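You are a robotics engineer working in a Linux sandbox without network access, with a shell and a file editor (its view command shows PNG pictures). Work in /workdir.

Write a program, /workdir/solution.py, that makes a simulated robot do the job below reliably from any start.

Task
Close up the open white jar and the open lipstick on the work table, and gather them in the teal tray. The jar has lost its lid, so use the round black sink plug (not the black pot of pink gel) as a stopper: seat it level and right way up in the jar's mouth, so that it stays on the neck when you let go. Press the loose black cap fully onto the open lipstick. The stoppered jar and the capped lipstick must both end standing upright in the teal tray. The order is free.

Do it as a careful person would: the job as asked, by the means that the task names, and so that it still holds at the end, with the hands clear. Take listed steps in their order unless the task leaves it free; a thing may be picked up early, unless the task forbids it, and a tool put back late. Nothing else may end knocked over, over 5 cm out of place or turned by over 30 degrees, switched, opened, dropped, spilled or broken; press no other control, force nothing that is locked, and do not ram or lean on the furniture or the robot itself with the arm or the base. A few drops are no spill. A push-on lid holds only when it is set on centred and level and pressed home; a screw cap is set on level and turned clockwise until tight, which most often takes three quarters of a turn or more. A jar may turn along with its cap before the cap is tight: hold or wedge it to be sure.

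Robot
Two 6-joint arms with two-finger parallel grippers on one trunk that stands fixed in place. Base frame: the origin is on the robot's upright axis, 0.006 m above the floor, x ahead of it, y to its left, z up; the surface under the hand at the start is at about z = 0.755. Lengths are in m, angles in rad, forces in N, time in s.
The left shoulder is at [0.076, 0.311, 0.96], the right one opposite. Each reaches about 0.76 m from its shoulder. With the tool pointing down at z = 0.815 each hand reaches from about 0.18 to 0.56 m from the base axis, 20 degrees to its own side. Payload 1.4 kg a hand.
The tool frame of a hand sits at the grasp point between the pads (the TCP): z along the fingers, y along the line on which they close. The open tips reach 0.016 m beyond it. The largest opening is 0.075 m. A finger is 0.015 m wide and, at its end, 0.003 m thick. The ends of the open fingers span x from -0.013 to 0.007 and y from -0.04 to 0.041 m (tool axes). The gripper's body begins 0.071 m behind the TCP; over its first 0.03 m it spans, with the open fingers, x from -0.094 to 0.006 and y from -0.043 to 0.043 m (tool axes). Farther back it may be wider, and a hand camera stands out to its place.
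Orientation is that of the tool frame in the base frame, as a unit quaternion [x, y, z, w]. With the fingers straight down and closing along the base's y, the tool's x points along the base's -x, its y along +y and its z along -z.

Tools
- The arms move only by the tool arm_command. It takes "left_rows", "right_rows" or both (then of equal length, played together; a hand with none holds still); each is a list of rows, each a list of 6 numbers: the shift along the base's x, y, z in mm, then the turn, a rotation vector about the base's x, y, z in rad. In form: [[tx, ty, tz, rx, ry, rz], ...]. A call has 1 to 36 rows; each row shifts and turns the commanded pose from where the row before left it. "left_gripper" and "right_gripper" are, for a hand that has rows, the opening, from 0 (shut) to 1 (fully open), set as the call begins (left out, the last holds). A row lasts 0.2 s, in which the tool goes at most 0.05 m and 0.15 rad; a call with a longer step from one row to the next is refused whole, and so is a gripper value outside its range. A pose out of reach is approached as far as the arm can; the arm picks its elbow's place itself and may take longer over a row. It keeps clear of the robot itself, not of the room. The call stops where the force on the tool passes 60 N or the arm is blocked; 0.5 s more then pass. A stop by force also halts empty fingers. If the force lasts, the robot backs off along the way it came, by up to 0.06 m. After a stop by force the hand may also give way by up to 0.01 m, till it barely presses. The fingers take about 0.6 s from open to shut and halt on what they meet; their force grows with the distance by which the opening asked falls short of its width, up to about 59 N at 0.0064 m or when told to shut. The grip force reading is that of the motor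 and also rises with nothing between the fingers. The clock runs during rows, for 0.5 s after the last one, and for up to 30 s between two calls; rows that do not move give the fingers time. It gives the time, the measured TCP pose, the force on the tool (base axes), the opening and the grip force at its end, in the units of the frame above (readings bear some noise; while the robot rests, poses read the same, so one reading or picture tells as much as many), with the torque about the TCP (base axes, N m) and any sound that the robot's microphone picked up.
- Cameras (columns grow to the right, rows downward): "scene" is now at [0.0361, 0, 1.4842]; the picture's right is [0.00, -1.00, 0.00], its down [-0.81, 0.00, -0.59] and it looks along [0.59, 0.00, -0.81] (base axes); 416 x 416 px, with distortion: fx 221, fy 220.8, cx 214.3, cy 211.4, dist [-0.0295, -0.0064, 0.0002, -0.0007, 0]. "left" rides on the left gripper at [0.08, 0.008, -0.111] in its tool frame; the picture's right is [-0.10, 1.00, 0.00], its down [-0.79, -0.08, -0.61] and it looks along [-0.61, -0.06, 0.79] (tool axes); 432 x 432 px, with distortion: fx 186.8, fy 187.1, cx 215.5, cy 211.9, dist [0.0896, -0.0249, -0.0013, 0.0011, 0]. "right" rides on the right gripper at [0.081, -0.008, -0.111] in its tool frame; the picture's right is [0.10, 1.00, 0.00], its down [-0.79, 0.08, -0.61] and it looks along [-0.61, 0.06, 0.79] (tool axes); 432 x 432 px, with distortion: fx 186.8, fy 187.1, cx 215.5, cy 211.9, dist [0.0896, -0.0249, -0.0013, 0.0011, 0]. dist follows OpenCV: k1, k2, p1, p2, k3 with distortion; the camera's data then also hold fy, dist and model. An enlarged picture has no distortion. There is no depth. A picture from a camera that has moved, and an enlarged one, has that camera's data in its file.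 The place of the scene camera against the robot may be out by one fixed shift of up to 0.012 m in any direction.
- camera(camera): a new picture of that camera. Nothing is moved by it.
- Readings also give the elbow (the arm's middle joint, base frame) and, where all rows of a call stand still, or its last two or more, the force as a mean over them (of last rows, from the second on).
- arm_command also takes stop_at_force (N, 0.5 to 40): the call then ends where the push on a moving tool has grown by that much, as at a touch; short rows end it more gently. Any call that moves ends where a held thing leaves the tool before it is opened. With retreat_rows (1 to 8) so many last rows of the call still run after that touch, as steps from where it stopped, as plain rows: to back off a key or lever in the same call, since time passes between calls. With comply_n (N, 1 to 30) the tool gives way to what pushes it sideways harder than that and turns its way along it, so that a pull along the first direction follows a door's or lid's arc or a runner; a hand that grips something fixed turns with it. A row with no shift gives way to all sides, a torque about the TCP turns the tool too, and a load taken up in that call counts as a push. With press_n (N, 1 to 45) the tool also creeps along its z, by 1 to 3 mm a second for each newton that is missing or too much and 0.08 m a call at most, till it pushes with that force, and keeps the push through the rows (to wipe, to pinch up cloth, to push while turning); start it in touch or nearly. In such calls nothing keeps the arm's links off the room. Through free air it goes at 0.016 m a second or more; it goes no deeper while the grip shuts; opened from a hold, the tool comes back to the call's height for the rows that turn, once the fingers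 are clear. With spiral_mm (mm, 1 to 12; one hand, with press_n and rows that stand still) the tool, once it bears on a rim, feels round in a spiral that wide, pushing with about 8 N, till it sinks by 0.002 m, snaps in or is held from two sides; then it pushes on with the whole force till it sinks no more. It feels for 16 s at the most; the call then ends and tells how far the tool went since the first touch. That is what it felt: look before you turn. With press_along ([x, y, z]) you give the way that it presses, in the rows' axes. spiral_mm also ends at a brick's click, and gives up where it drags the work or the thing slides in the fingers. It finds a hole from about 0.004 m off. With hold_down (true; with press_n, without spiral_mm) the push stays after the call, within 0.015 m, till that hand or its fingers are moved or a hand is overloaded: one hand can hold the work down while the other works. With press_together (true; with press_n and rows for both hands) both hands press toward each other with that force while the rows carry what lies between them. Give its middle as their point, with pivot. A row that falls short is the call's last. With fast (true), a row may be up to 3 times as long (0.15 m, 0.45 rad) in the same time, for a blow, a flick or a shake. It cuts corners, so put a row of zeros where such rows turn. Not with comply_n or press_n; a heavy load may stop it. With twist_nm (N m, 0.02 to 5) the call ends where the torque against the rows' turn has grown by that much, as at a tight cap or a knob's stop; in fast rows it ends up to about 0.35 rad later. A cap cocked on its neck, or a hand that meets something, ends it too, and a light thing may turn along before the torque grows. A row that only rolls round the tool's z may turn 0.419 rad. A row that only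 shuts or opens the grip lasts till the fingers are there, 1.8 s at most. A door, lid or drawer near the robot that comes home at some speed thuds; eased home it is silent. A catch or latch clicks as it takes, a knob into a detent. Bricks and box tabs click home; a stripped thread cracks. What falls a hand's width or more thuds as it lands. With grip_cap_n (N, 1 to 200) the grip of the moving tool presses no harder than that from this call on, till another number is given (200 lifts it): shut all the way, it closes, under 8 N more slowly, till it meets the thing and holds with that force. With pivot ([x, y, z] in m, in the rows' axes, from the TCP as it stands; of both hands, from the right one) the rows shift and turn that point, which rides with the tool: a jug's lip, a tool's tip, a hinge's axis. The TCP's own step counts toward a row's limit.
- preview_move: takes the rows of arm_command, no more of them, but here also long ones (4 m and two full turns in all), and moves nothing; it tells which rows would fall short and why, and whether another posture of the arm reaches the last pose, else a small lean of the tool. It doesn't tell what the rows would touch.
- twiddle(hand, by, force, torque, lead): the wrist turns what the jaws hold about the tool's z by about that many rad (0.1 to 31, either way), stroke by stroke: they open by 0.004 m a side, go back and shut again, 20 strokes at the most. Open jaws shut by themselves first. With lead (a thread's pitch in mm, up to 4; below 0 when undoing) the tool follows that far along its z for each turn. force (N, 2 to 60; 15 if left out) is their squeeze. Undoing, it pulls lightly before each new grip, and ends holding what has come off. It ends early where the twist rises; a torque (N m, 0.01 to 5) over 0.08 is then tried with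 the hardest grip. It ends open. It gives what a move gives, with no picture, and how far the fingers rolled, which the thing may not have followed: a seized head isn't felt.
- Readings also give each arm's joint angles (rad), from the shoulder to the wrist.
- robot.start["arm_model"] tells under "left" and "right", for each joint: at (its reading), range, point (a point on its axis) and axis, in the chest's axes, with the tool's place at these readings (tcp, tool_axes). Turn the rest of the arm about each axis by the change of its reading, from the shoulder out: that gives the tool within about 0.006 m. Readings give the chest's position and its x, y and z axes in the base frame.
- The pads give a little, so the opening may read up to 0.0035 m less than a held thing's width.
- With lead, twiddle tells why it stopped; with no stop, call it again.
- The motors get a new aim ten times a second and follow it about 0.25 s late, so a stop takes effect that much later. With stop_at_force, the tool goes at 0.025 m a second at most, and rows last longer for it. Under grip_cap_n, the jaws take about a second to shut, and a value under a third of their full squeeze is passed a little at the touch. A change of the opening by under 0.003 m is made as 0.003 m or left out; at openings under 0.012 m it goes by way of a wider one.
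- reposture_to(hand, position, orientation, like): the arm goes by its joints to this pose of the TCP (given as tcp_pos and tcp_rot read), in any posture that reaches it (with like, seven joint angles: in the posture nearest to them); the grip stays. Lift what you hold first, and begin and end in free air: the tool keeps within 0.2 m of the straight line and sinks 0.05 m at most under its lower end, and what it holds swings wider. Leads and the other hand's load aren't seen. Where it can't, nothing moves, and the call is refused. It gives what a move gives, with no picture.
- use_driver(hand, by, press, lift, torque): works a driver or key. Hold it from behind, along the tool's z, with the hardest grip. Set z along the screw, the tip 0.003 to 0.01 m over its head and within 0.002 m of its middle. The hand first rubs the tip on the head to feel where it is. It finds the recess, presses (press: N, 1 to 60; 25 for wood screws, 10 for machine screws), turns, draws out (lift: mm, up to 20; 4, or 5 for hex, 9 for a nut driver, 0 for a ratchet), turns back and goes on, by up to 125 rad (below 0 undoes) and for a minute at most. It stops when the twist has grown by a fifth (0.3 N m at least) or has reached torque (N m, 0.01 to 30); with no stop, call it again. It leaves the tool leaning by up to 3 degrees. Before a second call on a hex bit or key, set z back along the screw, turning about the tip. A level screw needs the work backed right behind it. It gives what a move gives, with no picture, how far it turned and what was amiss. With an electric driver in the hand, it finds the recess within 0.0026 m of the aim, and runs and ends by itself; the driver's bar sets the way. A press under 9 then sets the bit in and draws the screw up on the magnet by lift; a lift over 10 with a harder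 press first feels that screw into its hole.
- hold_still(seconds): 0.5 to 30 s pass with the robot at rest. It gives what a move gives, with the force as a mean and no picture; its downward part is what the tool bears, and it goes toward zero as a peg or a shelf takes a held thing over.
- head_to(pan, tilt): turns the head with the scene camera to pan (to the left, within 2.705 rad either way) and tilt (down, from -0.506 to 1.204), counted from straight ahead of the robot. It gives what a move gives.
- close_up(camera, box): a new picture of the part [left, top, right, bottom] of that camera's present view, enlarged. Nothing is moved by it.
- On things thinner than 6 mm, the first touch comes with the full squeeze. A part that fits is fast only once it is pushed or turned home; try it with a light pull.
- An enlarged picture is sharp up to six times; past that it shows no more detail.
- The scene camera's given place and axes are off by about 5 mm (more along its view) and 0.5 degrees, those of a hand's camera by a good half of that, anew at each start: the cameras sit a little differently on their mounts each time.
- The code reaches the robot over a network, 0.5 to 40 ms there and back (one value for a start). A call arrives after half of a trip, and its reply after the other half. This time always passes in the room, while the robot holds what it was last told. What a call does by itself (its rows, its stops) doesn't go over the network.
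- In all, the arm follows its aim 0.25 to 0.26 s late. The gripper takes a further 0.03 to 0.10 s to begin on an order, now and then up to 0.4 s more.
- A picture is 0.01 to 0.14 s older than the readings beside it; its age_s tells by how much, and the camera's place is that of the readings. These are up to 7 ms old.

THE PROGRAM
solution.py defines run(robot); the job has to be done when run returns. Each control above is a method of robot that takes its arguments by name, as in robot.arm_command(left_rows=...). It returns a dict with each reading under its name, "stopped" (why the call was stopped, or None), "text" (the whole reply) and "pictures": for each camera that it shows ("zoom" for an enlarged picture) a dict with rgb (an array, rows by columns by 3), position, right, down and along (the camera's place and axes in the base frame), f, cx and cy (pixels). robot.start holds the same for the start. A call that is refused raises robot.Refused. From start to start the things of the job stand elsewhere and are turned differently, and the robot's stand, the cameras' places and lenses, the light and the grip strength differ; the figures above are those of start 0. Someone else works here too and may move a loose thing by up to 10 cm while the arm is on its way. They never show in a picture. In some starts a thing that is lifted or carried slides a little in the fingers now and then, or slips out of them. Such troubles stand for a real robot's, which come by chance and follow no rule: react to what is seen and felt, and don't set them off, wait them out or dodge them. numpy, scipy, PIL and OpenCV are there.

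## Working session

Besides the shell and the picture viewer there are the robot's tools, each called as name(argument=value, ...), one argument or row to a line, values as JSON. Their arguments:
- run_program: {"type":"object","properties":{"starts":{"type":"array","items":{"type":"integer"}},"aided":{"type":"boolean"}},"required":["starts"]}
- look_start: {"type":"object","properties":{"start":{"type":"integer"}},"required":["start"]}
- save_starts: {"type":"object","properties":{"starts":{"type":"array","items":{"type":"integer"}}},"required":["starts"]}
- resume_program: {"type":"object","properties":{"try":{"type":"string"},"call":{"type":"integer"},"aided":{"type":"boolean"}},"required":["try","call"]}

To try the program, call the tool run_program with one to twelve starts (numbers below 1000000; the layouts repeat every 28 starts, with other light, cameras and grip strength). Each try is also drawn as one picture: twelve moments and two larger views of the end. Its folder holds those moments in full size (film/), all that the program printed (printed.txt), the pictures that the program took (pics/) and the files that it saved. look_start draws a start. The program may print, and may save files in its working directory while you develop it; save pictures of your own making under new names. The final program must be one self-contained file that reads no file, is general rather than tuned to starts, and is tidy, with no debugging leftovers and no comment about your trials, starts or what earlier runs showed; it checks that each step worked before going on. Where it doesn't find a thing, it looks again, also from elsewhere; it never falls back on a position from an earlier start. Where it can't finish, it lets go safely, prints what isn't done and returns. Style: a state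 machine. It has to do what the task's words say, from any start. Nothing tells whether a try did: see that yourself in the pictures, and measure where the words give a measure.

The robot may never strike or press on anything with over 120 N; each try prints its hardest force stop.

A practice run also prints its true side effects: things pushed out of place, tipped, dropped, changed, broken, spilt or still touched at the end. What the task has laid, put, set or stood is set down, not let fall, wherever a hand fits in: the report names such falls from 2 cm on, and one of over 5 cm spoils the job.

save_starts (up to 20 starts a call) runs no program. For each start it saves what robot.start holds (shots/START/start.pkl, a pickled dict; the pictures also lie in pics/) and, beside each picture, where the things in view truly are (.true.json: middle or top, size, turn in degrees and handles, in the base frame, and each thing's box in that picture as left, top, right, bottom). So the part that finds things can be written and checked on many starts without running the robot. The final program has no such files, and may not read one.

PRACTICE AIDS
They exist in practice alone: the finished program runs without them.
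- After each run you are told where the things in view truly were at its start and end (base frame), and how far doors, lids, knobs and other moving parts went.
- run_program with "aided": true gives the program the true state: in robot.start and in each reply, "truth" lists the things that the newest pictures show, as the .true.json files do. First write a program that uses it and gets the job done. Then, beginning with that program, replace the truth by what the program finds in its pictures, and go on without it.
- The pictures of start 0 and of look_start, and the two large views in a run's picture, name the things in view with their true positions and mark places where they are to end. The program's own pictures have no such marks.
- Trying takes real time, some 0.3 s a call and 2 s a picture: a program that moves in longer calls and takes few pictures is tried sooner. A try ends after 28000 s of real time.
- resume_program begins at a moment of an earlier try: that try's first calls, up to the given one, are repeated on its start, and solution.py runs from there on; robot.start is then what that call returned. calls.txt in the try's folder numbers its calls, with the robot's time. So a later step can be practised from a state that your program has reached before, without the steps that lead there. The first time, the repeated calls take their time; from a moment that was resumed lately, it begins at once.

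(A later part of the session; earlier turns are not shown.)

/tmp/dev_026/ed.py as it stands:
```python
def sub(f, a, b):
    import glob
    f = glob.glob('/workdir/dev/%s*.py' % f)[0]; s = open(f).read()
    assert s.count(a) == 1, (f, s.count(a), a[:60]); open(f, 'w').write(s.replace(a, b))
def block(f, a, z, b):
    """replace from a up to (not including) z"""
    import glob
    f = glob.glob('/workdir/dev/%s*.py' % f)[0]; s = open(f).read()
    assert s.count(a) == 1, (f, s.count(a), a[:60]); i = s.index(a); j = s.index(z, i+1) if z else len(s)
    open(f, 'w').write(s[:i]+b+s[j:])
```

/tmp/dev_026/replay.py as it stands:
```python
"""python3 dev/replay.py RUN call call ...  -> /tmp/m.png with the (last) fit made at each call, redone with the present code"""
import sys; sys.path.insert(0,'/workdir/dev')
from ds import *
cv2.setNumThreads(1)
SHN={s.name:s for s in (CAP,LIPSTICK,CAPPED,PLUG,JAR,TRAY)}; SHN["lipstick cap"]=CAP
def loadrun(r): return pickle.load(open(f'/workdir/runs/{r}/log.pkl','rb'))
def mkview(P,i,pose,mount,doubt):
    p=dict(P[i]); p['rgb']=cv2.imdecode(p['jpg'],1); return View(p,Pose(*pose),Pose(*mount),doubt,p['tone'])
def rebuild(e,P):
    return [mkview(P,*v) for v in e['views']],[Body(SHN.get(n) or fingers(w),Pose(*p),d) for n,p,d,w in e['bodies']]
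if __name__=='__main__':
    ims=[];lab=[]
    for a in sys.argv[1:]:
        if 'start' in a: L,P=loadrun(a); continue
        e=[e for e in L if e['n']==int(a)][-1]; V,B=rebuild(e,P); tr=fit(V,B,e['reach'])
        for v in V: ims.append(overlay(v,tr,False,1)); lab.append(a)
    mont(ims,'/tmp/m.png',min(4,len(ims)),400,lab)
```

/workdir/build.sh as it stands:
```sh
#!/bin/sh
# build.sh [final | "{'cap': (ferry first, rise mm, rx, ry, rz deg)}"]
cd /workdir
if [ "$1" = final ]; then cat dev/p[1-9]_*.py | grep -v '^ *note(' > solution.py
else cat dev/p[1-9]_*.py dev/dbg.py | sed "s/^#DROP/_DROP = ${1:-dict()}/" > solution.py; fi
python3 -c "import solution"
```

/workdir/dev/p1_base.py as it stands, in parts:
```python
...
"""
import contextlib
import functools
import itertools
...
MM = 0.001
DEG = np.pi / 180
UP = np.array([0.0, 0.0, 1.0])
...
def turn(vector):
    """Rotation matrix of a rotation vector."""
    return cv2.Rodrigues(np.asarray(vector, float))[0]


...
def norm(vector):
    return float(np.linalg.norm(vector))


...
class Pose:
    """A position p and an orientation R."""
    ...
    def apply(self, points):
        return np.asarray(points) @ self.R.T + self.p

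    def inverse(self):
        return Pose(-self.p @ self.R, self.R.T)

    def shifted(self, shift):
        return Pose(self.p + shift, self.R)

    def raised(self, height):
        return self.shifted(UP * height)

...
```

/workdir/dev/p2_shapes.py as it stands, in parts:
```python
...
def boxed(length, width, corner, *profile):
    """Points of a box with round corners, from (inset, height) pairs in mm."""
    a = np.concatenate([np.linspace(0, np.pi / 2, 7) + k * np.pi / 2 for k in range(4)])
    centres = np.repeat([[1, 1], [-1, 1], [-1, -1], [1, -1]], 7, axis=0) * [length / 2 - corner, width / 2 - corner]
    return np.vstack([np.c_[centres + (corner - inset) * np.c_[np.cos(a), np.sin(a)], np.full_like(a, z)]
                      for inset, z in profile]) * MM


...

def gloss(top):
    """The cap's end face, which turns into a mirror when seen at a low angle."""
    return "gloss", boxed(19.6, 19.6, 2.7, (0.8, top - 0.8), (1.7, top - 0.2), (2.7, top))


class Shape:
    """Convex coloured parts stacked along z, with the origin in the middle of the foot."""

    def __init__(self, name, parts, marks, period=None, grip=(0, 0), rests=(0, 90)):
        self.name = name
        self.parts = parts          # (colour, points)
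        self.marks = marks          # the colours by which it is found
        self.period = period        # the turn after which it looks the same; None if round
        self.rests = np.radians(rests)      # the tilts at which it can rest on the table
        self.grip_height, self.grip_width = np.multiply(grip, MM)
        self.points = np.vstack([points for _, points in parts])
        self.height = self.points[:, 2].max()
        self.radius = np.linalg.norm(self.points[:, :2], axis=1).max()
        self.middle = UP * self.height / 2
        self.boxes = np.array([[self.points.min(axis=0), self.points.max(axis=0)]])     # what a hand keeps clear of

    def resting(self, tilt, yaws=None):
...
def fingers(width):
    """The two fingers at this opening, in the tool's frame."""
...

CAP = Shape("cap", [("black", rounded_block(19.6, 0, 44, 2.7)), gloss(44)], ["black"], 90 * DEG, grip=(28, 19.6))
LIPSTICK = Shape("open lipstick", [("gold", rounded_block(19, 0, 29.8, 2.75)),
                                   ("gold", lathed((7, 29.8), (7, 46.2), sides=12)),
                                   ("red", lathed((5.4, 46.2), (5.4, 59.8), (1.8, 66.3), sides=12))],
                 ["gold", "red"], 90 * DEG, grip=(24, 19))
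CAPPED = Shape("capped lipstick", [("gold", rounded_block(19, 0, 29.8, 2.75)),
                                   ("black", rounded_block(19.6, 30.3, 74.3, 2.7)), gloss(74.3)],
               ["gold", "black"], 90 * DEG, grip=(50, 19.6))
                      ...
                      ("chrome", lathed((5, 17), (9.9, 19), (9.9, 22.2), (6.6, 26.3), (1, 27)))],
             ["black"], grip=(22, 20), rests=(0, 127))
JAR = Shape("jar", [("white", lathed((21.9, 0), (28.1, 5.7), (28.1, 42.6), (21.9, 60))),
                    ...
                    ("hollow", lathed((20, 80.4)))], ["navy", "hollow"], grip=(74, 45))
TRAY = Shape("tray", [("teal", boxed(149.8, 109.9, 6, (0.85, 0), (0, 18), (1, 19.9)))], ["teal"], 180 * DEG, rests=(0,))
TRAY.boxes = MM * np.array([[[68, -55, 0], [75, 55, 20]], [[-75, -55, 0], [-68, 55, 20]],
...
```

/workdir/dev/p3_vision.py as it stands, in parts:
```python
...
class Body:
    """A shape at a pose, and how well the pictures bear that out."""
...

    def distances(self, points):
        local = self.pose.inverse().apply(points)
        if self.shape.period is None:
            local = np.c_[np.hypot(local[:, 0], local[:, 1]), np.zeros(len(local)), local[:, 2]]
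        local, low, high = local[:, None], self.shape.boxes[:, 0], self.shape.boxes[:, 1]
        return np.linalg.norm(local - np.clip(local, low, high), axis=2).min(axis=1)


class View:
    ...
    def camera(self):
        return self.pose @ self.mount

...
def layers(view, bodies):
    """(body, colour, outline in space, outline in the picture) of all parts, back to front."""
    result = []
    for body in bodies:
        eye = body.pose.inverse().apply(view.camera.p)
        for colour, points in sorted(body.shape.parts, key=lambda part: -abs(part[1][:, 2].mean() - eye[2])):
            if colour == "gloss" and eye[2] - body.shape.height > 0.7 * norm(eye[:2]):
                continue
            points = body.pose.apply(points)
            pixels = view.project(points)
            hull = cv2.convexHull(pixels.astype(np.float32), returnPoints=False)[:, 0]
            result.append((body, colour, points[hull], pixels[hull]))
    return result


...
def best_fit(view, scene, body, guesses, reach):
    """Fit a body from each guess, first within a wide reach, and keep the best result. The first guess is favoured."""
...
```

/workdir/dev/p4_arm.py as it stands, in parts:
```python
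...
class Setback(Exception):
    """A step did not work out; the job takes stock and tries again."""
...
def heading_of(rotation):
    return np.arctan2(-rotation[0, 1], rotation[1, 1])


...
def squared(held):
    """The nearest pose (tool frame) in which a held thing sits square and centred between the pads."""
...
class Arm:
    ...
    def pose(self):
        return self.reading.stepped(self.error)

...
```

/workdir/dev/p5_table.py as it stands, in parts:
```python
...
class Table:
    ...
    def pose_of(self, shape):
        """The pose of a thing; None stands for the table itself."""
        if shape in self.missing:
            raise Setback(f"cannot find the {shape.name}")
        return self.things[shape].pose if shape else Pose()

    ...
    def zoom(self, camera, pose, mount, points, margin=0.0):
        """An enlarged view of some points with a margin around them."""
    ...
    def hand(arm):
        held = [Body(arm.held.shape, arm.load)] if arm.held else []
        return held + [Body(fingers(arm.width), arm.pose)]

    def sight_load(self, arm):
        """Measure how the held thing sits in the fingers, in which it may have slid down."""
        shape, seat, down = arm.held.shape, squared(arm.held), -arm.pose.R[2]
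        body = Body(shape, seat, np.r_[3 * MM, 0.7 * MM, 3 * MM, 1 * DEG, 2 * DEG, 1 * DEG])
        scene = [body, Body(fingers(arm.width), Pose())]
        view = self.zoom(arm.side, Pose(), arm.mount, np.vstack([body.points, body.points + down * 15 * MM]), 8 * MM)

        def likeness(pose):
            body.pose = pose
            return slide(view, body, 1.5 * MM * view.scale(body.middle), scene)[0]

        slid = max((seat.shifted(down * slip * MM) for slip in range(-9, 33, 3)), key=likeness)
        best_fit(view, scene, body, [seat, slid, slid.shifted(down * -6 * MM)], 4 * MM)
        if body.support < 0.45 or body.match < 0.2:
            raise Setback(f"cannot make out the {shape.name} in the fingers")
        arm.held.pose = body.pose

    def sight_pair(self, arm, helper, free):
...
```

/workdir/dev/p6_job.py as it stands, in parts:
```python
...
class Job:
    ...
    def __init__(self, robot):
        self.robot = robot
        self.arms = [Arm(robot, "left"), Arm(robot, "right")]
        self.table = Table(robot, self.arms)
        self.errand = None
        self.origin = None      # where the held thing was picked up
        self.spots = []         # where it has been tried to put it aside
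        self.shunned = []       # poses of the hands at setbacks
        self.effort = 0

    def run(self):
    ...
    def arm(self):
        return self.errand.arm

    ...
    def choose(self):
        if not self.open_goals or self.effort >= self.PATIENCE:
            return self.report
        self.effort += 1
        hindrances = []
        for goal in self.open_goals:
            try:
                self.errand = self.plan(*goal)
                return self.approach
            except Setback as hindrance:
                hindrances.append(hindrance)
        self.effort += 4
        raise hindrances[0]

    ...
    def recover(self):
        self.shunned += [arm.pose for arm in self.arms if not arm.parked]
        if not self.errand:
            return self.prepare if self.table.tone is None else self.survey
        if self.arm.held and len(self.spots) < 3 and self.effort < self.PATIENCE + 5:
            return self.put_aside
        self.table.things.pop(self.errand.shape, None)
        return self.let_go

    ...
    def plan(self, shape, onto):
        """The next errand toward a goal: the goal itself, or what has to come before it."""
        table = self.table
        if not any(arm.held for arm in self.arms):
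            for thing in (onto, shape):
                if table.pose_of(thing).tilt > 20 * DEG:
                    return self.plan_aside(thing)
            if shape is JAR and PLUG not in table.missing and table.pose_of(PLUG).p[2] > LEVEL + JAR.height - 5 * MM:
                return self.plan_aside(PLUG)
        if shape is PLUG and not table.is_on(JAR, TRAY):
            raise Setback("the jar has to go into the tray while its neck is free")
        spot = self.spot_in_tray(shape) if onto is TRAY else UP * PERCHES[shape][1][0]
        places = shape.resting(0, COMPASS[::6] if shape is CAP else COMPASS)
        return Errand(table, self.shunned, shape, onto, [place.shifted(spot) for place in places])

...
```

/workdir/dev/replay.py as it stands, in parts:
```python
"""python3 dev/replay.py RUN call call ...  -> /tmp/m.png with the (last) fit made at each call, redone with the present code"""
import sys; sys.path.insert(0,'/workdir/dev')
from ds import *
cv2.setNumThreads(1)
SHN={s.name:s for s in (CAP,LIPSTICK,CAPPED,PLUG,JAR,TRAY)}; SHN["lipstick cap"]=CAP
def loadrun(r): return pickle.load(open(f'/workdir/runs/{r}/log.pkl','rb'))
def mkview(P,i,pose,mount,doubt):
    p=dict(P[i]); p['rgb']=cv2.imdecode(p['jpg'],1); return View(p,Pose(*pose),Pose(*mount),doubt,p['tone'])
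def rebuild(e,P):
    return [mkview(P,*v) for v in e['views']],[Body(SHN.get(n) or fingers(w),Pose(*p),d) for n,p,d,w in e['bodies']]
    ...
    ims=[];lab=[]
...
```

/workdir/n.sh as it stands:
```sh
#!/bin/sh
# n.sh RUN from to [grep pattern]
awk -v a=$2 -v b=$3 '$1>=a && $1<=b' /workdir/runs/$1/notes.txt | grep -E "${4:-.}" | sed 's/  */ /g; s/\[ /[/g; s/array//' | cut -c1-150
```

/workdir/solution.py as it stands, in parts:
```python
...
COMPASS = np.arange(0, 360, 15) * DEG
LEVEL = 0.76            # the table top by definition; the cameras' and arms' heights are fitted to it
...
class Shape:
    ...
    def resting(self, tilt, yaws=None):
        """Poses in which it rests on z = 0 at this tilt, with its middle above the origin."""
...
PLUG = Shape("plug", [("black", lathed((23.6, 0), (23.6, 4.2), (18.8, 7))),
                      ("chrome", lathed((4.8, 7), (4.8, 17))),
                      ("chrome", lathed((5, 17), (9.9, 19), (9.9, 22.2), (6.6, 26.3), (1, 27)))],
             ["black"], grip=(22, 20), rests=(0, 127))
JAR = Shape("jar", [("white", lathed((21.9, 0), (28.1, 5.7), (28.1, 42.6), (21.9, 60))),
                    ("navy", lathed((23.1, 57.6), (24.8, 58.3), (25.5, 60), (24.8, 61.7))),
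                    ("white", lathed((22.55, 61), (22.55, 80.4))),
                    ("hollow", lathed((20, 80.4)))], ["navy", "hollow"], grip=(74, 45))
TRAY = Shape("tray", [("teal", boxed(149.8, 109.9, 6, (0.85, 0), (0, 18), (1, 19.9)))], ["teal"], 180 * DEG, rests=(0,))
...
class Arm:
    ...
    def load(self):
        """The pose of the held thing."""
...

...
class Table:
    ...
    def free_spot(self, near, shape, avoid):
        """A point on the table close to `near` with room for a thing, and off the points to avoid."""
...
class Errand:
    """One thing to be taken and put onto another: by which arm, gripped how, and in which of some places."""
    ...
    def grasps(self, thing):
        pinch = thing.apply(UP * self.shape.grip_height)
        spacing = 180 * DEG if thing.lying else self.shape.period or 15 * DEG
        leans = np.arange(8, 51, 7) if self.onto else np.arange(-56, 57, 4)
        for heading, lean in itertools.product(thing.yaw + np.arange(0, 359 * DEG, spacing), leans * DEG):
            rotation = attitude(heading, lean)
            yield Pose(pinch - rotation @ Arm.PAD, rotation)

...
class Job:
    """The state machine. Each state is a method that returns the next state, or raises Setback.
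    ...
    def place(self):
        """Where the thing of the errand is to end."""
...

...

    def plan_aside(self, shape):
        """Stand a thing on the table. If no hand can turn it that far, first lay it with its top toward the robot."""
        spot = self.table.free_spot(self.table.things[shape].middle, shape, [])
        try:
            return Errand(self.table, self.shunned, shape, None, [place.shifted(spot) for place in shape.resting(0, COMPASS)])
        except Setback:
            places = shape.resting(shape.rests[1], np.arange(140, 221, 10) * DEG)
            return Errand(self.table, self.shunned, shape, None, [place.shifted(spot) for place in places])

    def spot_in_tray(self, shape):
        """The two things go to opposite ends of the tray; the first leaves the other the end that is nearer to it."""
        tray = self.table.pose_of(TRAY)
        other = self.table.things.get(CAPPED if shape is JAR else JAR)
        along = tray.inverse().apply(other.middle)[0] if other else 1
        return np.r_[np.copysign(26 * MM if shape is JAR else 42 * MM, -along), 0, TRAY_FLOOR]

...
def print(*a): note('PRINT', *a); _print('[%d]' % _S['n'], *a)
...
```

View /tmp/m.png

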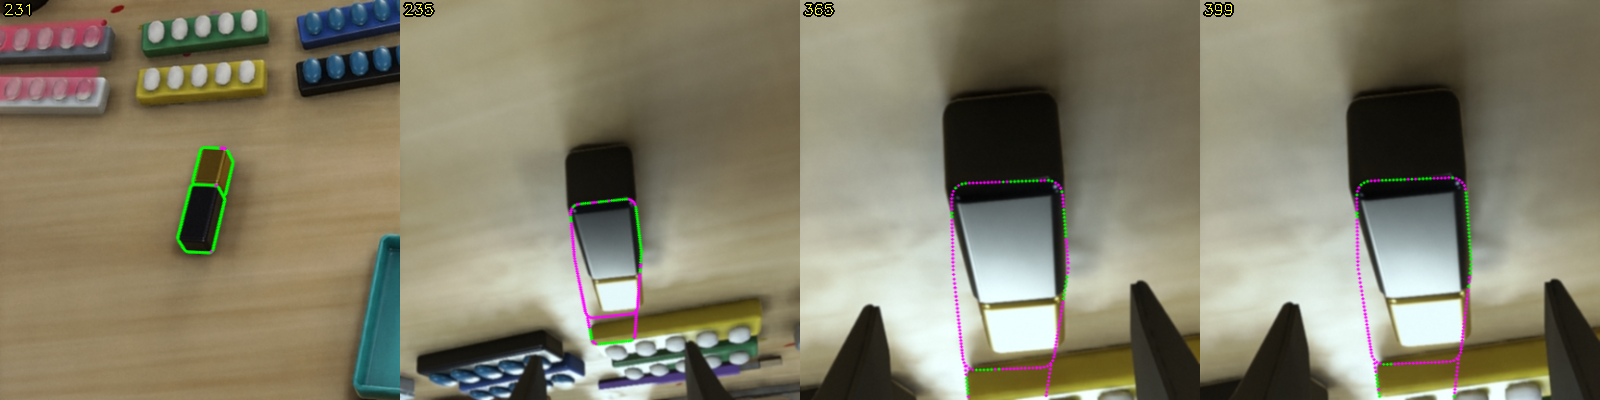

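```bash
cd /workdir && cat dev/ed.py dev/rs.py && python3 - <<'E'
import sys; sys.path.insert(0,'dev')
from ed import *
sub('p2','''def gloss(top):
    """The cap's end face, which turns into a mirror when seen at a low angle."""
    return "gloss", boxed(19.6, 19.6, 2.7, (0.8, top - 0.8), (1.7, top - 0.2), (2.7, top))


''','')
sub('p2',''', gloss(44)]''',']')
sub('p2',''', gloss(74.3)]''',']')
sub('p3','''        eye = body.pose.inverse().apply(view.camera.p)
        for colour, points in sorted(body.shape.parts, key=lambda part: -abs(part[1][:, 2].mean() - eye[2])):
            if colour == "gloss" and eye[2] - body.shape.height > 0.7 * norm(eye[:2]):
                continue
''','''        for colour, points in body.parts_seen_from(view.camera.p):
''')
sub('p3','''    def distances(self, points):''','''    def parts_seen_from(self, eye):
        """The parts from back to front. Seen at a low angle, the uppermost face of the lipstick's case is a mirror."""
        eye, up = self.pose.inverse().apply(eye), np.round(self.pose.R[2])
        parts = sorted(self.shape.parts, key=lambda part: -abs(part[1][:, 2].mean() - eye[2]))
        if self.shape in (CAP, CAPPED) or self.shape is LIPSTICK and self.pose.lying:
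            heights = self.shape.points @ up
            face = self.shape.points[heights > heights.max() - MM]
            sight = eye - face.mean(axis=0)
            if sight @ up < np.sin(35 * DEG) * norm(sight):
                parts.append(("gloss", face))
        return parts

    def distances(self, points):''')
sub('p5','''        shape, seat, down = arm.held.shape, squared(arm.held), -arm.pose.R[2]
        body = Body(shape, seat, np.r_[3 * MM, 0.7 * MM, 3 * MM, 1 * DEG, 2 * DEG, 1 * DEG])
        scene = [body, Body(fingers(arm.width), Pose())]
        view = self.zoom(arm.side, Pose(), arm.mount, np.vstack([body.points, body.points + down * 15 * MM]), 8 * MM)
''','''        hand = Pose(R=turn(-UP * heading_of(arm.pose.R)) @ arm.pose.R)      # turned so that the fingers close along y
        shape, seat = arm.held.shape, hand @ squared(arm.held)
        body = Body(shape, seat, np.r_[3 * MM, 0.7 * MM, 3 * MM, 1 * DEG, 2 * DEG, 1 * DEG])
        scene = [body, Body(fingers(arm.width), hand)]
        view = self.zoom(arm.side, hand, arm.mount, np.vstack([body.points, body.points - UP * 15 * MM]), 8 * MM)
''')
sub('p5','''        slid = max((seat.shifted(down * slip * MM) for slip in range(-9, 33, 3)), key=likeness)
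        best_fit(view, scene, body, [seat, slid, slid.shifted(down * -6 * MM)], 4 * MM)''','''        slid = max((seat.raised(-slip * MM) for slip in range(-9, 33, 3)), key=likeness)
        best_fit(view, scene, body, [seat, slid, slid.raised(6 * MM)], 4 * MM)''')
sub('p5','''        arm.held.pose = body.pose
''','''        arm.held.pose = hand.inverse() @ body.pose
''')
sub('p1','import contextlib\n','import collections\nimport contextlib\n')
sub('p6','''        self.effort = 0
''','''        self.setbacks = collections.Counter()       # by the thing that was handled
        self.effort = 0
''')
sub('p6','''        for goal in self.open_goals:
            try:''','''        for goal in sorted(self.open_goals, key=lambda goal: self.setbacks[goal[0]] // 3):
            try:''')
sub('p6','''        if self.arm.held and len(self.spots)''','''        self.setbacks[self.errand.shape] += 1
        if self.arm.held and len(self.spots)''')
E
./build.sh "{'capped lipstick': (0, 15, 25, 0, 0)}"
```

```text
def sub(f, a, b):
    import glob
    f = glob.glob('/workdir/dev/%s*.py' % f)[0]; s = open(f).read()
    assert s.count(a) == 1, (f, s.count(a), a[:60]); open(f, 'w').write(s.replace(a, b))
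def block(f, a, z, b):
    """replace from a up to (not including) z"""
    import glob
    f = glob.glob('/workdir/dev/%s*.py' % f)[0]; s = open(f).read()
    assert s.count(a) == 1, (f, s.count(a), a[:60]); i = s.index(a); j = s.index(z, i+1) if z else len(s)
    open(f, 'w').write(s[:i]+b+s[j:])
"""re-run Table.sight / sight_load on logged pictures: rs.py RUN call..."""
import sys; sys.path.insert(0,'/workdir/dev')
from replay import *
class FA:
    side='left'; error=proven=np.zeros(6); held=None
    pose=property(lambda s: s.reading.stepped(s.error)); load=property(lambda s: s.pose@s.held.pose)
def redo(L,P,n,tilt=0.3,held=None):
    e=[e for e in L if e['n']==n][0]; V,B=rebuild(e,P); v=V[0]
    a=FA(); a.reading=v.pose; a.mount=v.mount; a.width=e['bodies'][-1][3]
    t=Table(None,[a]); b=[b for b in B if b.doubt is not None][0]
    def z(cam,pose,mount,*r): v.pose=pose; return v
    t.zoom=z
    if len(B)==2 and abs(b.doubt[0]-3*MM)<1e-9:
        a.held=Body(b.shape,held or a.pose.inverse()@b.pose); t.sight_load(a); out=a.held.pose; S=[Body(b.shape,out,slack()),Body(fingers(a.width),Pose())]
        info=('load',out.p*1000,'pitch %.1f roll %.1f'%(np.arctan2(out.R[0,2],-out.R[2,2])/DEG,np.arcsin(out.R[1,2])/DEG))
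    else:
        t.things={x.shape:x for x in B[:-1]}; t.sight(a,b.shape,b.doubt[0],tilt); v.pose=a.pose; out=None
        S=[Body(b.shape,b.pose,slack()),Body(fingers(a.width),a.pose)]; info=('sight',a.error*np.repeat([1000,1/DEG],3))
    tr=fit([v],S); print(n,*info,'m%.2f s%.2f'%(S[0].match,S[0].support)); return overlay(v,tr,False,1),out
if __name__=='__main__':
    ims=[];lab=[]
    for a in sys.argv[1:]:
        if 'start' in a: L,P=loadrun(a); h=None; continue
        im,h=redo(L,P,int(a),held=h); ims.append(im); lab.append(a)
    mont(ims,'/tmp/m.png',min(5,len(ims)),320,lab)
```

```bash
cd /workdir && export OMP_NUM_THREADS=1 && sed -i 's/S=\[Body(b.shape,out,slack()),Body(fingers(a.width),Pose())\]/S=[Body(b.shape,v.pose@out,slack()),Body(fingers(a.width),v.pose)]/' dev/rs.py && python3 dev/rs.py 028_start19 235 365 399
```

```text
235 sight [ 1.04  0.3  -2.67 -0.17  0.14 -1.6 ] m0.47 s0.89
365 sight [-1.09 -0.2  -1.9   0.07 -0.22 -0.33] m0.57 s0.86
399 sight [-0.48 -0.37 -0.41  0.04 -0.4  -0.1 ] m0.51 s0.84
```

View /tmp/m.png

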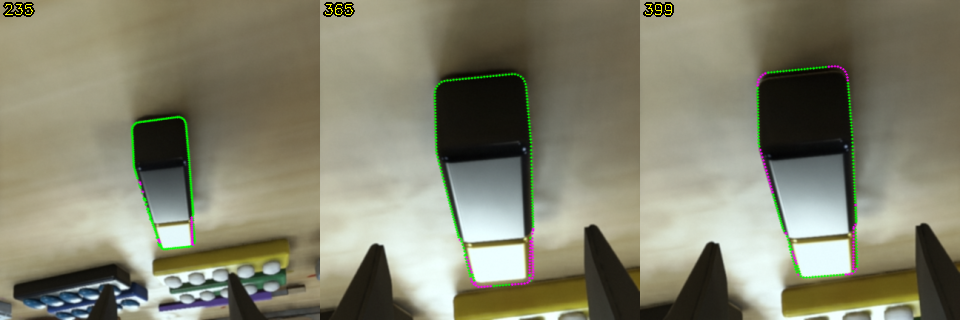

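run_program(
  starts=[19,1],
  aided=true,
)

```text
start 19: the program ran to its end; ended at 465 s after 579 calls; force stops 0; side effects: none; picture: runs/029_start19/film.png
truly, at the start (base frame, m): lipstick middle [0.449, 0.192, 0.784], turned -68.0 degrees; nail remover jar middle [0.482, -0.065, 0.791], turned 4.0 degrees; teal sorting tray top [0.335, 0.06, 0.754], turned -95.0 degrees; plug middle [0.314, -0.181, 0.764], turned -164.0 degrees; lipstick cap middle [0.394, 0.195, 0.773], turned 96.0 degrees; sorting tray middle [0.335, 0.06, 0.761], turned -95.0 degrees; used tip bar middle [0.538, 0.16, 0.76], turned 102.0 degrees; bare tip bar middle [0.526, 0.275, 0.76], turned 96.0 degrees; used tip bar middle [0.583, 0.165, 0.76], turned 105.0 degrees; bare tip bar middle [0.571, 0.279, 0.76], turned 99.0 degrees; settled polish bottle middle [0.576, -0.097, 0.788], turned -84.0 degrees; settled polish bottle middle [0.57, -0.047, 0.788], turned -84.0 degrees; settled polish bottle middle [0.581, -0.147, 0.788], turned -84.0 degrees; painted tip bar middle [0.514, 0.389, 0.76], turned 90.0 degrees; filled resin mould middle [0.571, 0.043, 0.758], turned 104.0 degrees; painted tip bar middle [0.558, 0.394, 0.76], turned 93.0 degrees
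truly, at the end (base frame, m): lipstick middle [0.339, 0.101, 0.788], turned -123.0 degrees; nail remover jar middle [0.335, 0.038, 0.795], turned 33.0 degrees; teal sorting tray top [0.335, 0.06, 0.754], turned -95.0 degrees; plug middle [0.334, 0.038, 0.848], turned -138.0 degrees; painted tip bar middle [0.514, 0.389, 0.76], turned 90.0 degrees; lipstick cap middle [0.339, 0.101, 0.807], turned 54.0 degrees; painted tip bar middle [0.558, 0.394, 0.76], turned 93.0 degrees; bare tip bar middle [0.536, 0.274, 0.76], turned 96.0 degrees
truly, parts that move: remover tin lid turns from 0 (shut) to 105 (open) degrees: -0 at the start, -0 to -0 on the way, -0 at the end; electric nail file switch slides from 0 (shut) to 12 (open) mm: 0 at the start, 0 to 0 on the way, 0 at the end; gel lamp start button slides from 0 (shut) to 2 (open) mm: -0 at the start, -0 to -0 on the way, -0 at the end
[206] carry: the capped lipstick slipped out of the fingers
[246] take: the fingers missed the capped lipstick
[579] done
cpu 34 {'lip': (339, 101, 788, -123, 0), 'jar': (335, 38, 795, 33, 0), 'plug': (334, 38, 848, -138, 0), 'tray': (335, 60, 761, -95, 0), 'cap': (339, 101, 807, 54, 0)}

start 1: the program ran to its end; ended at 216 s after 341 calls; force stops 0; side effects: tray lipstick tipped; tray lipstick was dropped, not set down; picture: runs/029_start1/film.png
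truly, at the start (base frame, m): lipstick middle [0.478, 0.034, 0.788], turned 129.0 degrees; nail remover jar middle [0.481, -0.127, 0.795], turned 6.0 degrees; teal sorting tray top [0.324, -0.007, 0.758], turned -132.0 degrees; plug middle [0.304, -0.162, 0.768], turned -119.0 degrees; lipstick cap middle [0.427, 0.156, 0.777], turned 83.0 degrees; sorting tray middle [0.324, -0.007, 0.765], turned -132.0 degrees; used tip bar middle [0.56, 0.09, 0.764], turned 89.0 degrees; settled polish bottle middle [0.534, -0.219, 0.792], turned -97.0 degrees; settled polish bottle middle [0.539, -0.17, 0.792], turned -97.0 degrees; settled polish bottle middle [0.545, -0.12, 0.792], turned -97.0 degrees; bare tip bar middle [0.573, 0.204, 0.764], turned 83.0 degrees; used tip bar middle [0.604, 0.084, 0.764], turned 92.0 degrees; badge blank middle [0.537, -0.28, 0.759], turned -97.0 degrees; filled resin mould middle [0.566, -0.032, 0.762], turned 91.0 degrees; bare tip bar middle [0.618, 0.199, 0.764], turned 86.0 degrees; badge blank middle [0.528, -0.355, 0.759], turned -97.0 degrees
truly, at the end (base frame, m): lipstick middle [0.5, 0.003, 0.765], turned 43.0 degrees; nail remover jar middle [0.307, -0.026, 0.799], turned 38.0 degrees; teal sorting tray top [0.324, -0.007, 0.758], turned -132.0 degrees; plug middle [0.306, -0.026, 0.852], turned -101.0 degrees; badge blank middle [0.519, -0.429, 0.759], turned -97.0 degrees; silver ring middle [0.508, -0.529, 0.759], turned 83.0 degrees; badge blank middle [0.528, -0.355, 0.759], turned -97.0 degrees; silver bangle middle [0.499, -0.603, 0.761], turned 83.0 degrees; badge blank middle [0.537, -0.28, 0.759], turned -97.0 degrees; steel cuff middle [0.49, -0.678, 0.765], turned 83.0 degrees; settled polish bottle middle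 [0.534, -0.219, 0.792], turned -97.0 degrees
truly, parts that move: remover tin lid turns from 0 (shut) to 105 (open) degrees: -0 at the start, -0 to -0 on the way, -0 at the end; electric nail file switch slides from 0 (shut) to 12 (open) mm: 0 at the start, 0 to 0 on the way, 0 at the end
[205] carry: the capped lipstick slipped out of the fingers
[325] choose: no arm can take the capped lipstick to the table
[329] choose: no arm can take the capped lipstick to the table
[333] choose: no arm can take the capped lipstick to the table
[337] choose: no arm can take the capped lipstick to the table
[341] not done: the capped lipstick is not upright in the tray
cpu 29 {'lip': (500, 3, 765, 43, 90), 'jar': (307, -26, 799, 38, 0), 'plug': (306, -26, 852, -101, 0), 'tray': (324, -7, 765, -132, 0), 'cap': (513, -12, 765, 40, 90)}
```

```bash
cd /workdir && ./n.sh 029_start19 215 320 | grep -v "true\|lower\|confirm [pjt]"; echo; ./n.sh 029_start19 238 247 true;  ./n.sh 029_start1 200 222; ./n.sh 029_start19 320 580 "ERRAND|PRINT|FAILED|rest"
```

```text
217 confirm capped m0.87 s0.81 (([493.6, 255.1, 769.8]), -84, 90)
217 == survey over 133.70
217 __init__ FAILED capped m0.87 s0.81
217 ERRAND capped lipstick to table90 left [(96, 4, 47), (-10, 4, 47)]
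221 sight left capped m0.48 s0.91 err [14.3 14.5 11.5 0.7 1.3 1.2] d [3.2 -1.1 2.4 1. 0.6 -0.9]
223 sight left capped m0.46 s0.93 err [14. 14.6 10.5 0.7 1.2 1. ] d [-0.3 0. -1. 0. -0.2 -0.3]
225 sight left capped m0.74 s0.98 err [14.2 14.3 10.6 0.7 1.2 0.9] d [0.1 -0.3 0. -0. 0. -0. ]
230 sight left capped m0.75 s0.95 err [14.3 14.5 10.9 0.7 1.2 0.9] d [0.1 0.2 0.3 -0.1 0. 0. ]
235 sight left capped m0.75 s0.95 err [14.4 14.9 11.4 0.6 1.2 1.1] d [0.1 0.4 0.6 -0.1 -0. 0.1]
240 sight left capped m0.75 s0.95 err [14.1 14.8 11.9 0.6 1.2 1. ] d [-0.2 -0.1 0.5 -0.1 -0. -0. ]
244 == approach over 158.10
246 take FAILED capped m0.75 s0.95
246 PRINT take: the fingers missed the capped lipstick
246 == recover over 164.50
249 == let_go over 168.10
258 confirm capped m0.87 s0.81 (([493.5, 255. , 769.8]), -83, 90)
258 == survey over 175.00
258 __init__ FAILED capped m0.87 s0.81
258 ERRAND capped lipstick to table90 left [(97, 4, 47), (-10, 4, 47)]
262 sight left capped m0.49 s0.91 err [14.6 15. 11.5 0.6 1.3 1.3] d [3.4 -0.6 2.4 0.9 0.6 -0.8]
264 sight left capped m0.46 s0.93 err [14.2 15.1 10.6 0.6 1.2 1.2] d [-0.4 0.1 -0.9 0.1 -0.1 -0.1]
266 sight left capped m0.73 s0.98 err [14.1 14.5 10.5 0.6 1.2 1. ] d [-0.1 -0.6 -0. 0. 0. -0.2]
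271 sight left capped m0.74 s0.97 err [13.7 13.9 11.1 0.6 1.2 1.1] d [-0.4 -0.5 0.6 -0. 0. 0.1]
276 sight left capped m0.74 s0.96 err [13.6 13.1 11.7 0.5 1.2 0.9] d [-0.1 -0.8 0.5 -0.1 0. -0.2]
281 sight left capped m0.74 s0.97 err [13.3 12.8 12.1 0.5 1.2 0.9] d [-0.3 -0.3 0.4 -0.1 0. -0. ]
285 == approach over 199.70
287 == take over 206.60
300 load capped m0.72 s0.98 w 19.60 d [-1.9 -2.8 0.8 0.1 -1.2 -0.4] tilt 93.22
300 == lift over 215.90
308 load capped m0.48 s0.76 w 19.60 d [0.1 0. 5.3 -0. 3.1 -0.1] tilt 85.03

200 load capped m0.92 s1.00 w 19.20 d [-0.4 0.3 0.6 -0.8 -0.2 -1.2] tilt 0.72
200 == lift over 108.20
200 SABOTAGE (0, 15, 25, 0, 0)
201 true lip 478 34 817 y129 t1 | cap 478 34 836 y39 t1
202 true lip 482 43 835 y131 t23 | cap 482 35 853 y36 t23
203 true lip 500 3 765 y43 t90 | cap 513 -12 765 y40 t90
205 carry FAILED capped m0.92 s1.00
205 PRINT carry: the capped lipstick slipped out of the fingers
205 == recover over 114.80
208 == let_go over 117.80
210 confirm plug m0.93 s0.97 (([302.5, -168.2, 760. ]), 0, 0)
211 confirm jar m0.69 s0.99 (([479.4, -133.5, 760. ]), 0, 0)
212 confirm tray m0.97 s0.83 (([323.8, -12.4, 760. ]), 47, 0)
216 confirm capped m0.80 s0.86 (([478.3, 21.8, 769.8]), -50, 90)
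216 == survey over 122.10
216 __init__ FAILED capped m0.80 s0.86
216 __init__ FAILED capped m0.80 s0.86
216 ERRAND jar to tray right [(15, 22, 84), (47, 22, 98)]
219 calib finger m0.36 s0.88 [82.6 -9.8 -111.5]
221 sight right jar m0.80 s0.99 err [-0.8 -13.7 -0. -2.4 3.1 -0. ] d [-1.7 -14.2 -1.9 -2.4 3.1 -0. ]
332 ERRAND capped lipstick to table0 left [(-11, 40, 18), (90, -50, 37)]
407 ERRAND capped lipstick to tray left [(4, 22, 89), (-34, 22, 92)]
453 rest [-1.3 1.6 -1.3] 0.68
462 ERRAND jar to tray right [(30, 22, 89), (55, 22, 43)]
514 rest [-2.5 -2.3 -1.2] 1.44
523 ERRAND plug to jar right [(30, 22, 61), (56, 22, 46)]
570 rest [0.5 -0.8 -0. ] 1.00
579 PRINT done
```

View /workdir/runs/029_start1/film.png

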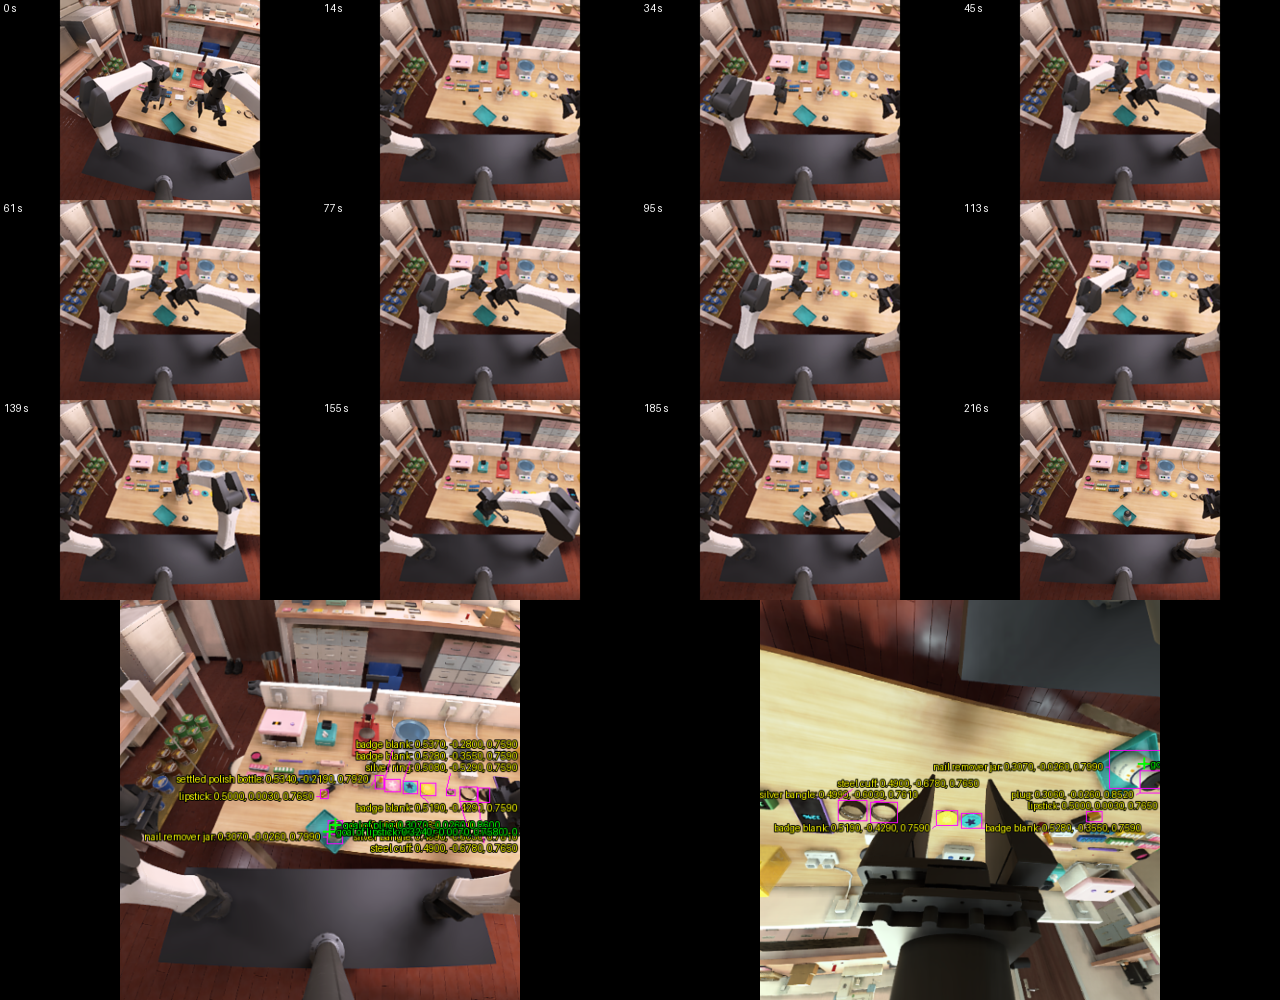

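```bash
cd /workdir && python3 - <<'E'
import sys; sys.path.insert(0,'dev')
from ed import *
block('p6','''    def plan_aside(self, shape):''','''    def spot_in_tray''','''    def plan_aside(self, shape):
        """Stand a thing in front of an arm. If no hand can turn it that far, first lay it with its top toward the robot."""
        spots = [self.table.free_spot([0.38, 0.25 * arm.sign, LEVEL], shape, []) for arm in self.arms]

        def errand(tilt, yaws):
            places = [pose.shifted(spot) for pose in shape.resting(tilt, yaws) for spot in spots]
            return Errand(self.table, self.shunned, shape, None, places)

        try:
            return errand(0, COMPASS)
        except Setback:
            return errand(shape.rests[1], COMPASS[np.cos(COMPASS) < -0.6])

''')
sub('p6','''        pinch = thing.apply(UP * self.shape.grip_height)
''','''        pinch = thing.apply(UP * self.shape.grip_height) + UP * (5 * MM if thing.lying else 0)
''')
E
./build.sh; ls shots | head -3; cat > dev/feas.py <<'E'
import sys,pickle,time; sys.path.insert(0,'/workdir')
import solution as S
from solution import *
import builtins; print=builtins.print
class R: start=pickle.load(open('/workdir/shots/1/start.pkl','rb')); Refused=Exception
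sh={'capped':CAPPED,'cap':CAP,'jar':JAR,'plug':PLUG}[sys.argv[1]]
for xy in [(.5,0),(.33,0.1),(.5,.2)]:
    o=[];t0=time.time()
    for yaw in range(0,360,30):
        j=Job(R); t=j.table
        t.things[TRAY]=Body(TRAY,Pose([.33,-.05,LEVEL]))
        t.things[sh]=Body(sh,next(sh.resting(sh.rests[1],[yaw*DEG])).shifted([*xy,LEVEL]))
        s=''
        for k in range(3):
            try: e=j.plan_aside(sh)
            except Setback: s+='X'; break
            s+=e.arm.side[0]
            if e.place.tilt<.1: break
            t.things[sh].pose=e.place
        o.append(s)
    print(xy,o,'%.0fs'%(time.time()-t0),flush=True)
E
export OMP_NUM_THREADS=1; (timeout 500 python3 dev/feas.py capped > /tmp/a.txt & timeout 500 python3 dev/feas.py cap > /tmp/b.txt; wait); cat /tmp/a.txt /tmp/b.txt
```

```text
0
1
10
(0.5, 0) ['X', 'X', 'X', 'l', 'l', 'l', 'l', 'r', 'r', 'r', 'X', 'X'] 6s
(0.33, 0.1) ['X', 'll', 'l', 'l', 'l', 'l', 'l', 'l', 'l', 'r', 'r', 'X'] 6s
(0.5, 0.2) ['X', 'X', 'll', 'l', 'l', 'l', 'l', 'l', 'l', 'll', 'X', 'X'] 7s
(0.5, 0) ['X', 'X', 'X', 'l', 'l', 'l', 'l', 'r', 'r', 'r', 'X', 'X'] 6s
(0.33, 0.1) ['X', 'll', 'l', 'l', 'l', 'l', 'l', 'r', 'r', 'r', 'r', 'X'] 5s
(0.5, 0.2) ['X', 'X', 'll', 'l', 'l', 'l', 'l', 'l', 'l', 'll', 'X', 'X'] 7s
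```

```bash
cd /workdir && python3 - <<'E'
import sys; sys.path.insert(0,'dev')
from ed import *
sub('p6','np.cos(COMPASS) < -0.6','np.cos(COMPASS) < 0.1')
sub('p6','first lay it with its top toward the robot','first lay it down turned round')
E
./build.sh; export OMP_NUM_THREADS=1; (timeout 500 python3 dev/feas.py capped > /tmp/a.txt & (timeout 250 python3 dev/feas.py jar; timeout 250 python3 dev/feas.py plug) > /tmp/b.txt; wait); cat /tmp/a.txt /tmp/b.txt
```

```text
(0.5, 0) ['ll', 'rr', 'rr', 'l', 'l', 'l', 'l', 'r', 'r', 'r', 'll', 'll'] 7s
(0.33, 0.1) ['ll', 'rr', 'l', 'l', 'l', 'l', 'l', 'l', 'l', 'r', 'r', 'll'] 6s
(0.5, 0.2) ['ll', 'll', 'll', 'l', 'l', 'l', 'l', 'l', 'l', 'll', 'll', 'll'] 8s
(0.5, 0) ['ll', 'rr', 'rr', 'l', 'l', 'l', 'l', 'r', 'r', 'r', 'll', 'll'] 8s
(0.33, 0.1) ['ll', 'rr', 'l', 'l', 'l', 'l', 'l', 'r', 'l', 'r', 'r', 'll'] 7s
(0.5, 0.2) ['ll', 'll', 'll', 'l', 'l', 'l', 'l', 'l', 'l', 'll', 'll', 'll'] 9s
(0.5, 0) ['lll', 'rrr', 'rrr', 'lll', 'lll', 'lll', 'lll', 'rrr', 'rrr', 'rrr', 'lll', 'lll'] 18s
(0.33, 0.1) ['lll', 'rrr', 'lll', 'lll', 'lll', 'lll', 'lll', 'rrr', 'rrr', 'rrr', 'rrr', 'lll'] 18s
(0.5, 0.2) ['lll', 'lll', 'lll', 'lll', 'lll', 'lll', 'lll', 'lll', 'lll', 'lll', 'lll', 'lll'] 18s
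```

```bash
cd /workdir && python3 - <<'E'
import sys; sys.path.insert(0,'dev')
from ed import *
block('p6','''
        def errand(tilt, yaws):''','''    def spot_in_tray''','''        for tilt, yaws in zip(shape.rests, (COMPASS, COMPASS[np.cos(COMPASS) < 0.1])):
            places = [pose.shifted(spot) for pose in shape.resting(tilt, yaws) for spot in spots]
            with contextlib.suppress(Setback):
                return Errand(self.table, self.shunned, shape, None, places)
        raise Setback(f"no arm can stand the {shape.name} up")

''')
sub('p6','table.pose_of(thing).tilt > 20 * DEG','table.pose_of(thing).lying')
sub('p2',', rests=(0, 90)):','):')
sub('p2','''        self.rests = np.radians(rests)      # the tilts at which it can rest on the table
''','')
sub('p2','''        self.middle = UP * self.height / 2
''','''        self.middle = UP * self.height / 2
        self.rests = [0, 90 * DEG] if self.height > 2 * self.radius else [0]            # the tilts at which it may be found
''')
sub('p2',', rests=(0, 127))',')')
sub('p2',', rests=(0,))',')')
E
./build.sh "{'cap': (0, 30, 25, 0, 0)}"
```

```text
(no output)
```

run_program(
  starts=[2,3],
  aided=true,
)

```text
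start 2: the program ran to its end; ended at 49 s after 65 calls; force stops 0; side effects: tray lipstick/cap tipped; picture: runs/030_start2/film.png
truly, at the start (base frame, m): lipstick middle [0.36, 0.157, 0.784], turned -19.0 degrees; nail remover jar middle [0.485, -0.045, 0.791], turned -9.0 degrees; teal sorting tray top [0.35, 0.028, 0.754], turned 6.0 degrees; plug middle [0.38, -0.12, 0.764], turned -36.0 degrees; lipstick cap middle [0.416, 0.192, 0.773], turned 97.0 degrees; sorting tray middle [0.35, 0.028, 0.761], turned 6.0 degrees; settled polish bottle middle [0.603, -0.097, 0.788], turned -83.0 degrees; settled polish bottle middle [0.609, -0.147, 0.788], turned -83.0 degrees; settled polish bottle middle [0.596, -0.048, 0.788], turned -83.0 degrees; used tip bar middle [0.561, 0.16, 0.76], turned 103.0 degrees; bare tip bar middle [0.547, 0.274, 0.76], turned 97.0 degrees; badge blank middle [0.626, -0.205, 0.755], turned -83.0 degrees; used tip bar middle [0.606, 0.165, 0.76], turned 106.0 degrees; filled resin mould middle [0.595, 0.043, 0.758], turned 105.0 degrees; bare tip bar middle [0.592, 0.279, 0.76], turned 100.0 degrees; badge blank middle [0.635, -0.28, 0.755], turned -83.0 degrees
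truly, at the end (base frame, m): lipstick middle [0.359, 0.157, 0.784], turned -19.0 degrees; nail remover jar middle [0.485, -0.045, 0.791], turned -9.0 degrees; teal sorting tray top [0.35, 0.028, 0.754], turned 6.0 degrees; plug middle [0.38, -0.12, 0.764], turned -36.0 degrees; painted tip bar middle [0.533, 0.388, 0.76], turned 91.0 degrees; painted tip bar middle [0.577, 0.393, 0.76], turned 94.0 degrees; lipstick cap middle [0.382, 0.143, 0.761], turned 162.0 degrees
[49] carry: the cap slipped out of the fingers
[65] ~~~~~^^^^^^^
  File "solution.py", line 1341, in plan
    if table.pose_of(thing).lying:
       ~~~~~~~~~~~~~^^^^^^^
  File "solution.py", line 723, in pose_of
    return self.things[shape].pose if shape else Pose()
           ~~~~~~~~~~~^^^^^^^
KeyError: <<run_path>.Shape object at 0x7fcf2f10bed0>

cpu 10 {'lip': (359, 157, 784, -19, 0), 'jar': (485, -45, 791, -9, 0), 'plug': (380, -120, 764, -36, 0), 'tray': (350, 28, 761, 6, 0), 'cap': (382, 143, 761, 162, 90)}

start 3: the program ran to its end; ended at 381 s after 469 calls; force stops 0; side effects: none; picture: runs/030_start3/film.png
truly, at the start (base frame, m): lipstick middle [0.507, 0.194, 0.799], turned 12.0 degrees; nail remover jar middle [0.524, -0.029, 0.806], turned 176.0 degrees; teal sorting tray top [0.383, 0.082, 0.769], turned -61.0 degrees; plug middle [0.486, -0.111, 0.779], turned 3.0 degrees; lipstick cap middle [0.438, 0.231, 0.788], turned 96.0 degrees; sorting tray middle [0.383, 0.082, 0.776], turned -61.0 degrees; used tip bar middle [0.583, 0.196, 0.775], turned 102.0 degrees; bare tip bar middle [0.57, 0.311, 0.775], turned 96.0 degrees; used tip bar middle [0.628, 0.201, 0.775], turned 105.0 degrees; bare tip bar middle [0.615, 0.316, 0.775], turned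 99.0 degrees; painted tip bar middle [0.557, 0.425, 0.775], turned 90.0 degrees; filled resin mould middle [0.616, 0.079, 0.773], turned 104.0 degrees; painted tip bar middle [0.602, 0.43, 0.775], turned 93.0 degrees; settled polish bottle middle [0.616, -0.011, 0.803], turned -84.0 degrees; settled polish bottle middle [0.622, -0.061, 0.803], turned -84.0 degrees; settled polish bottle middle [0.627, -0.111, 0.803], turned -84.0 degrees
truly, at the end (base frame, m): lipstick middle [0.368, 0.116, 0.803], turned -29.0 degrees; nail remover jar middle [0.398, 0.061, 0.81], turned -157.0 degrees; teal sorting tray top [0.383, 0.082, 0.769], turned -61.0 degrees; plug middle [0.397, 0.06, 0.863], turned 17.0 degrees; painted tip bar middle [0.557, 0.425, 0.775], turned 90.0 degrees; lipstick cap middle [0.368, 0.116, 0.822], turned -31.0 degrees
truly, parts that move: electric nail file switch slides from 0 (shut) to 12 (open) mm: 0 at the start, 0 to 0 on the way, 0 at the end; remover tin lid turns from 0 (shut) to 105 (open) degrees: -0 at the start, -0 to -0 on the way, -0 at the end
[47] carry: the cap slipped out of the fingers
[165] put_aside: the cap does not go down into its place
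[469] done
cpu 28 {'lip': (368, 116, 803, -29, 0), 'jar': (398, 61, 810, -157, 0), 'plug': (397, 60, 863, 17, 0), 'tray': (383, 82, 776, -61, 0), 'cap': (368, 116, 822, -31, 0)}
```

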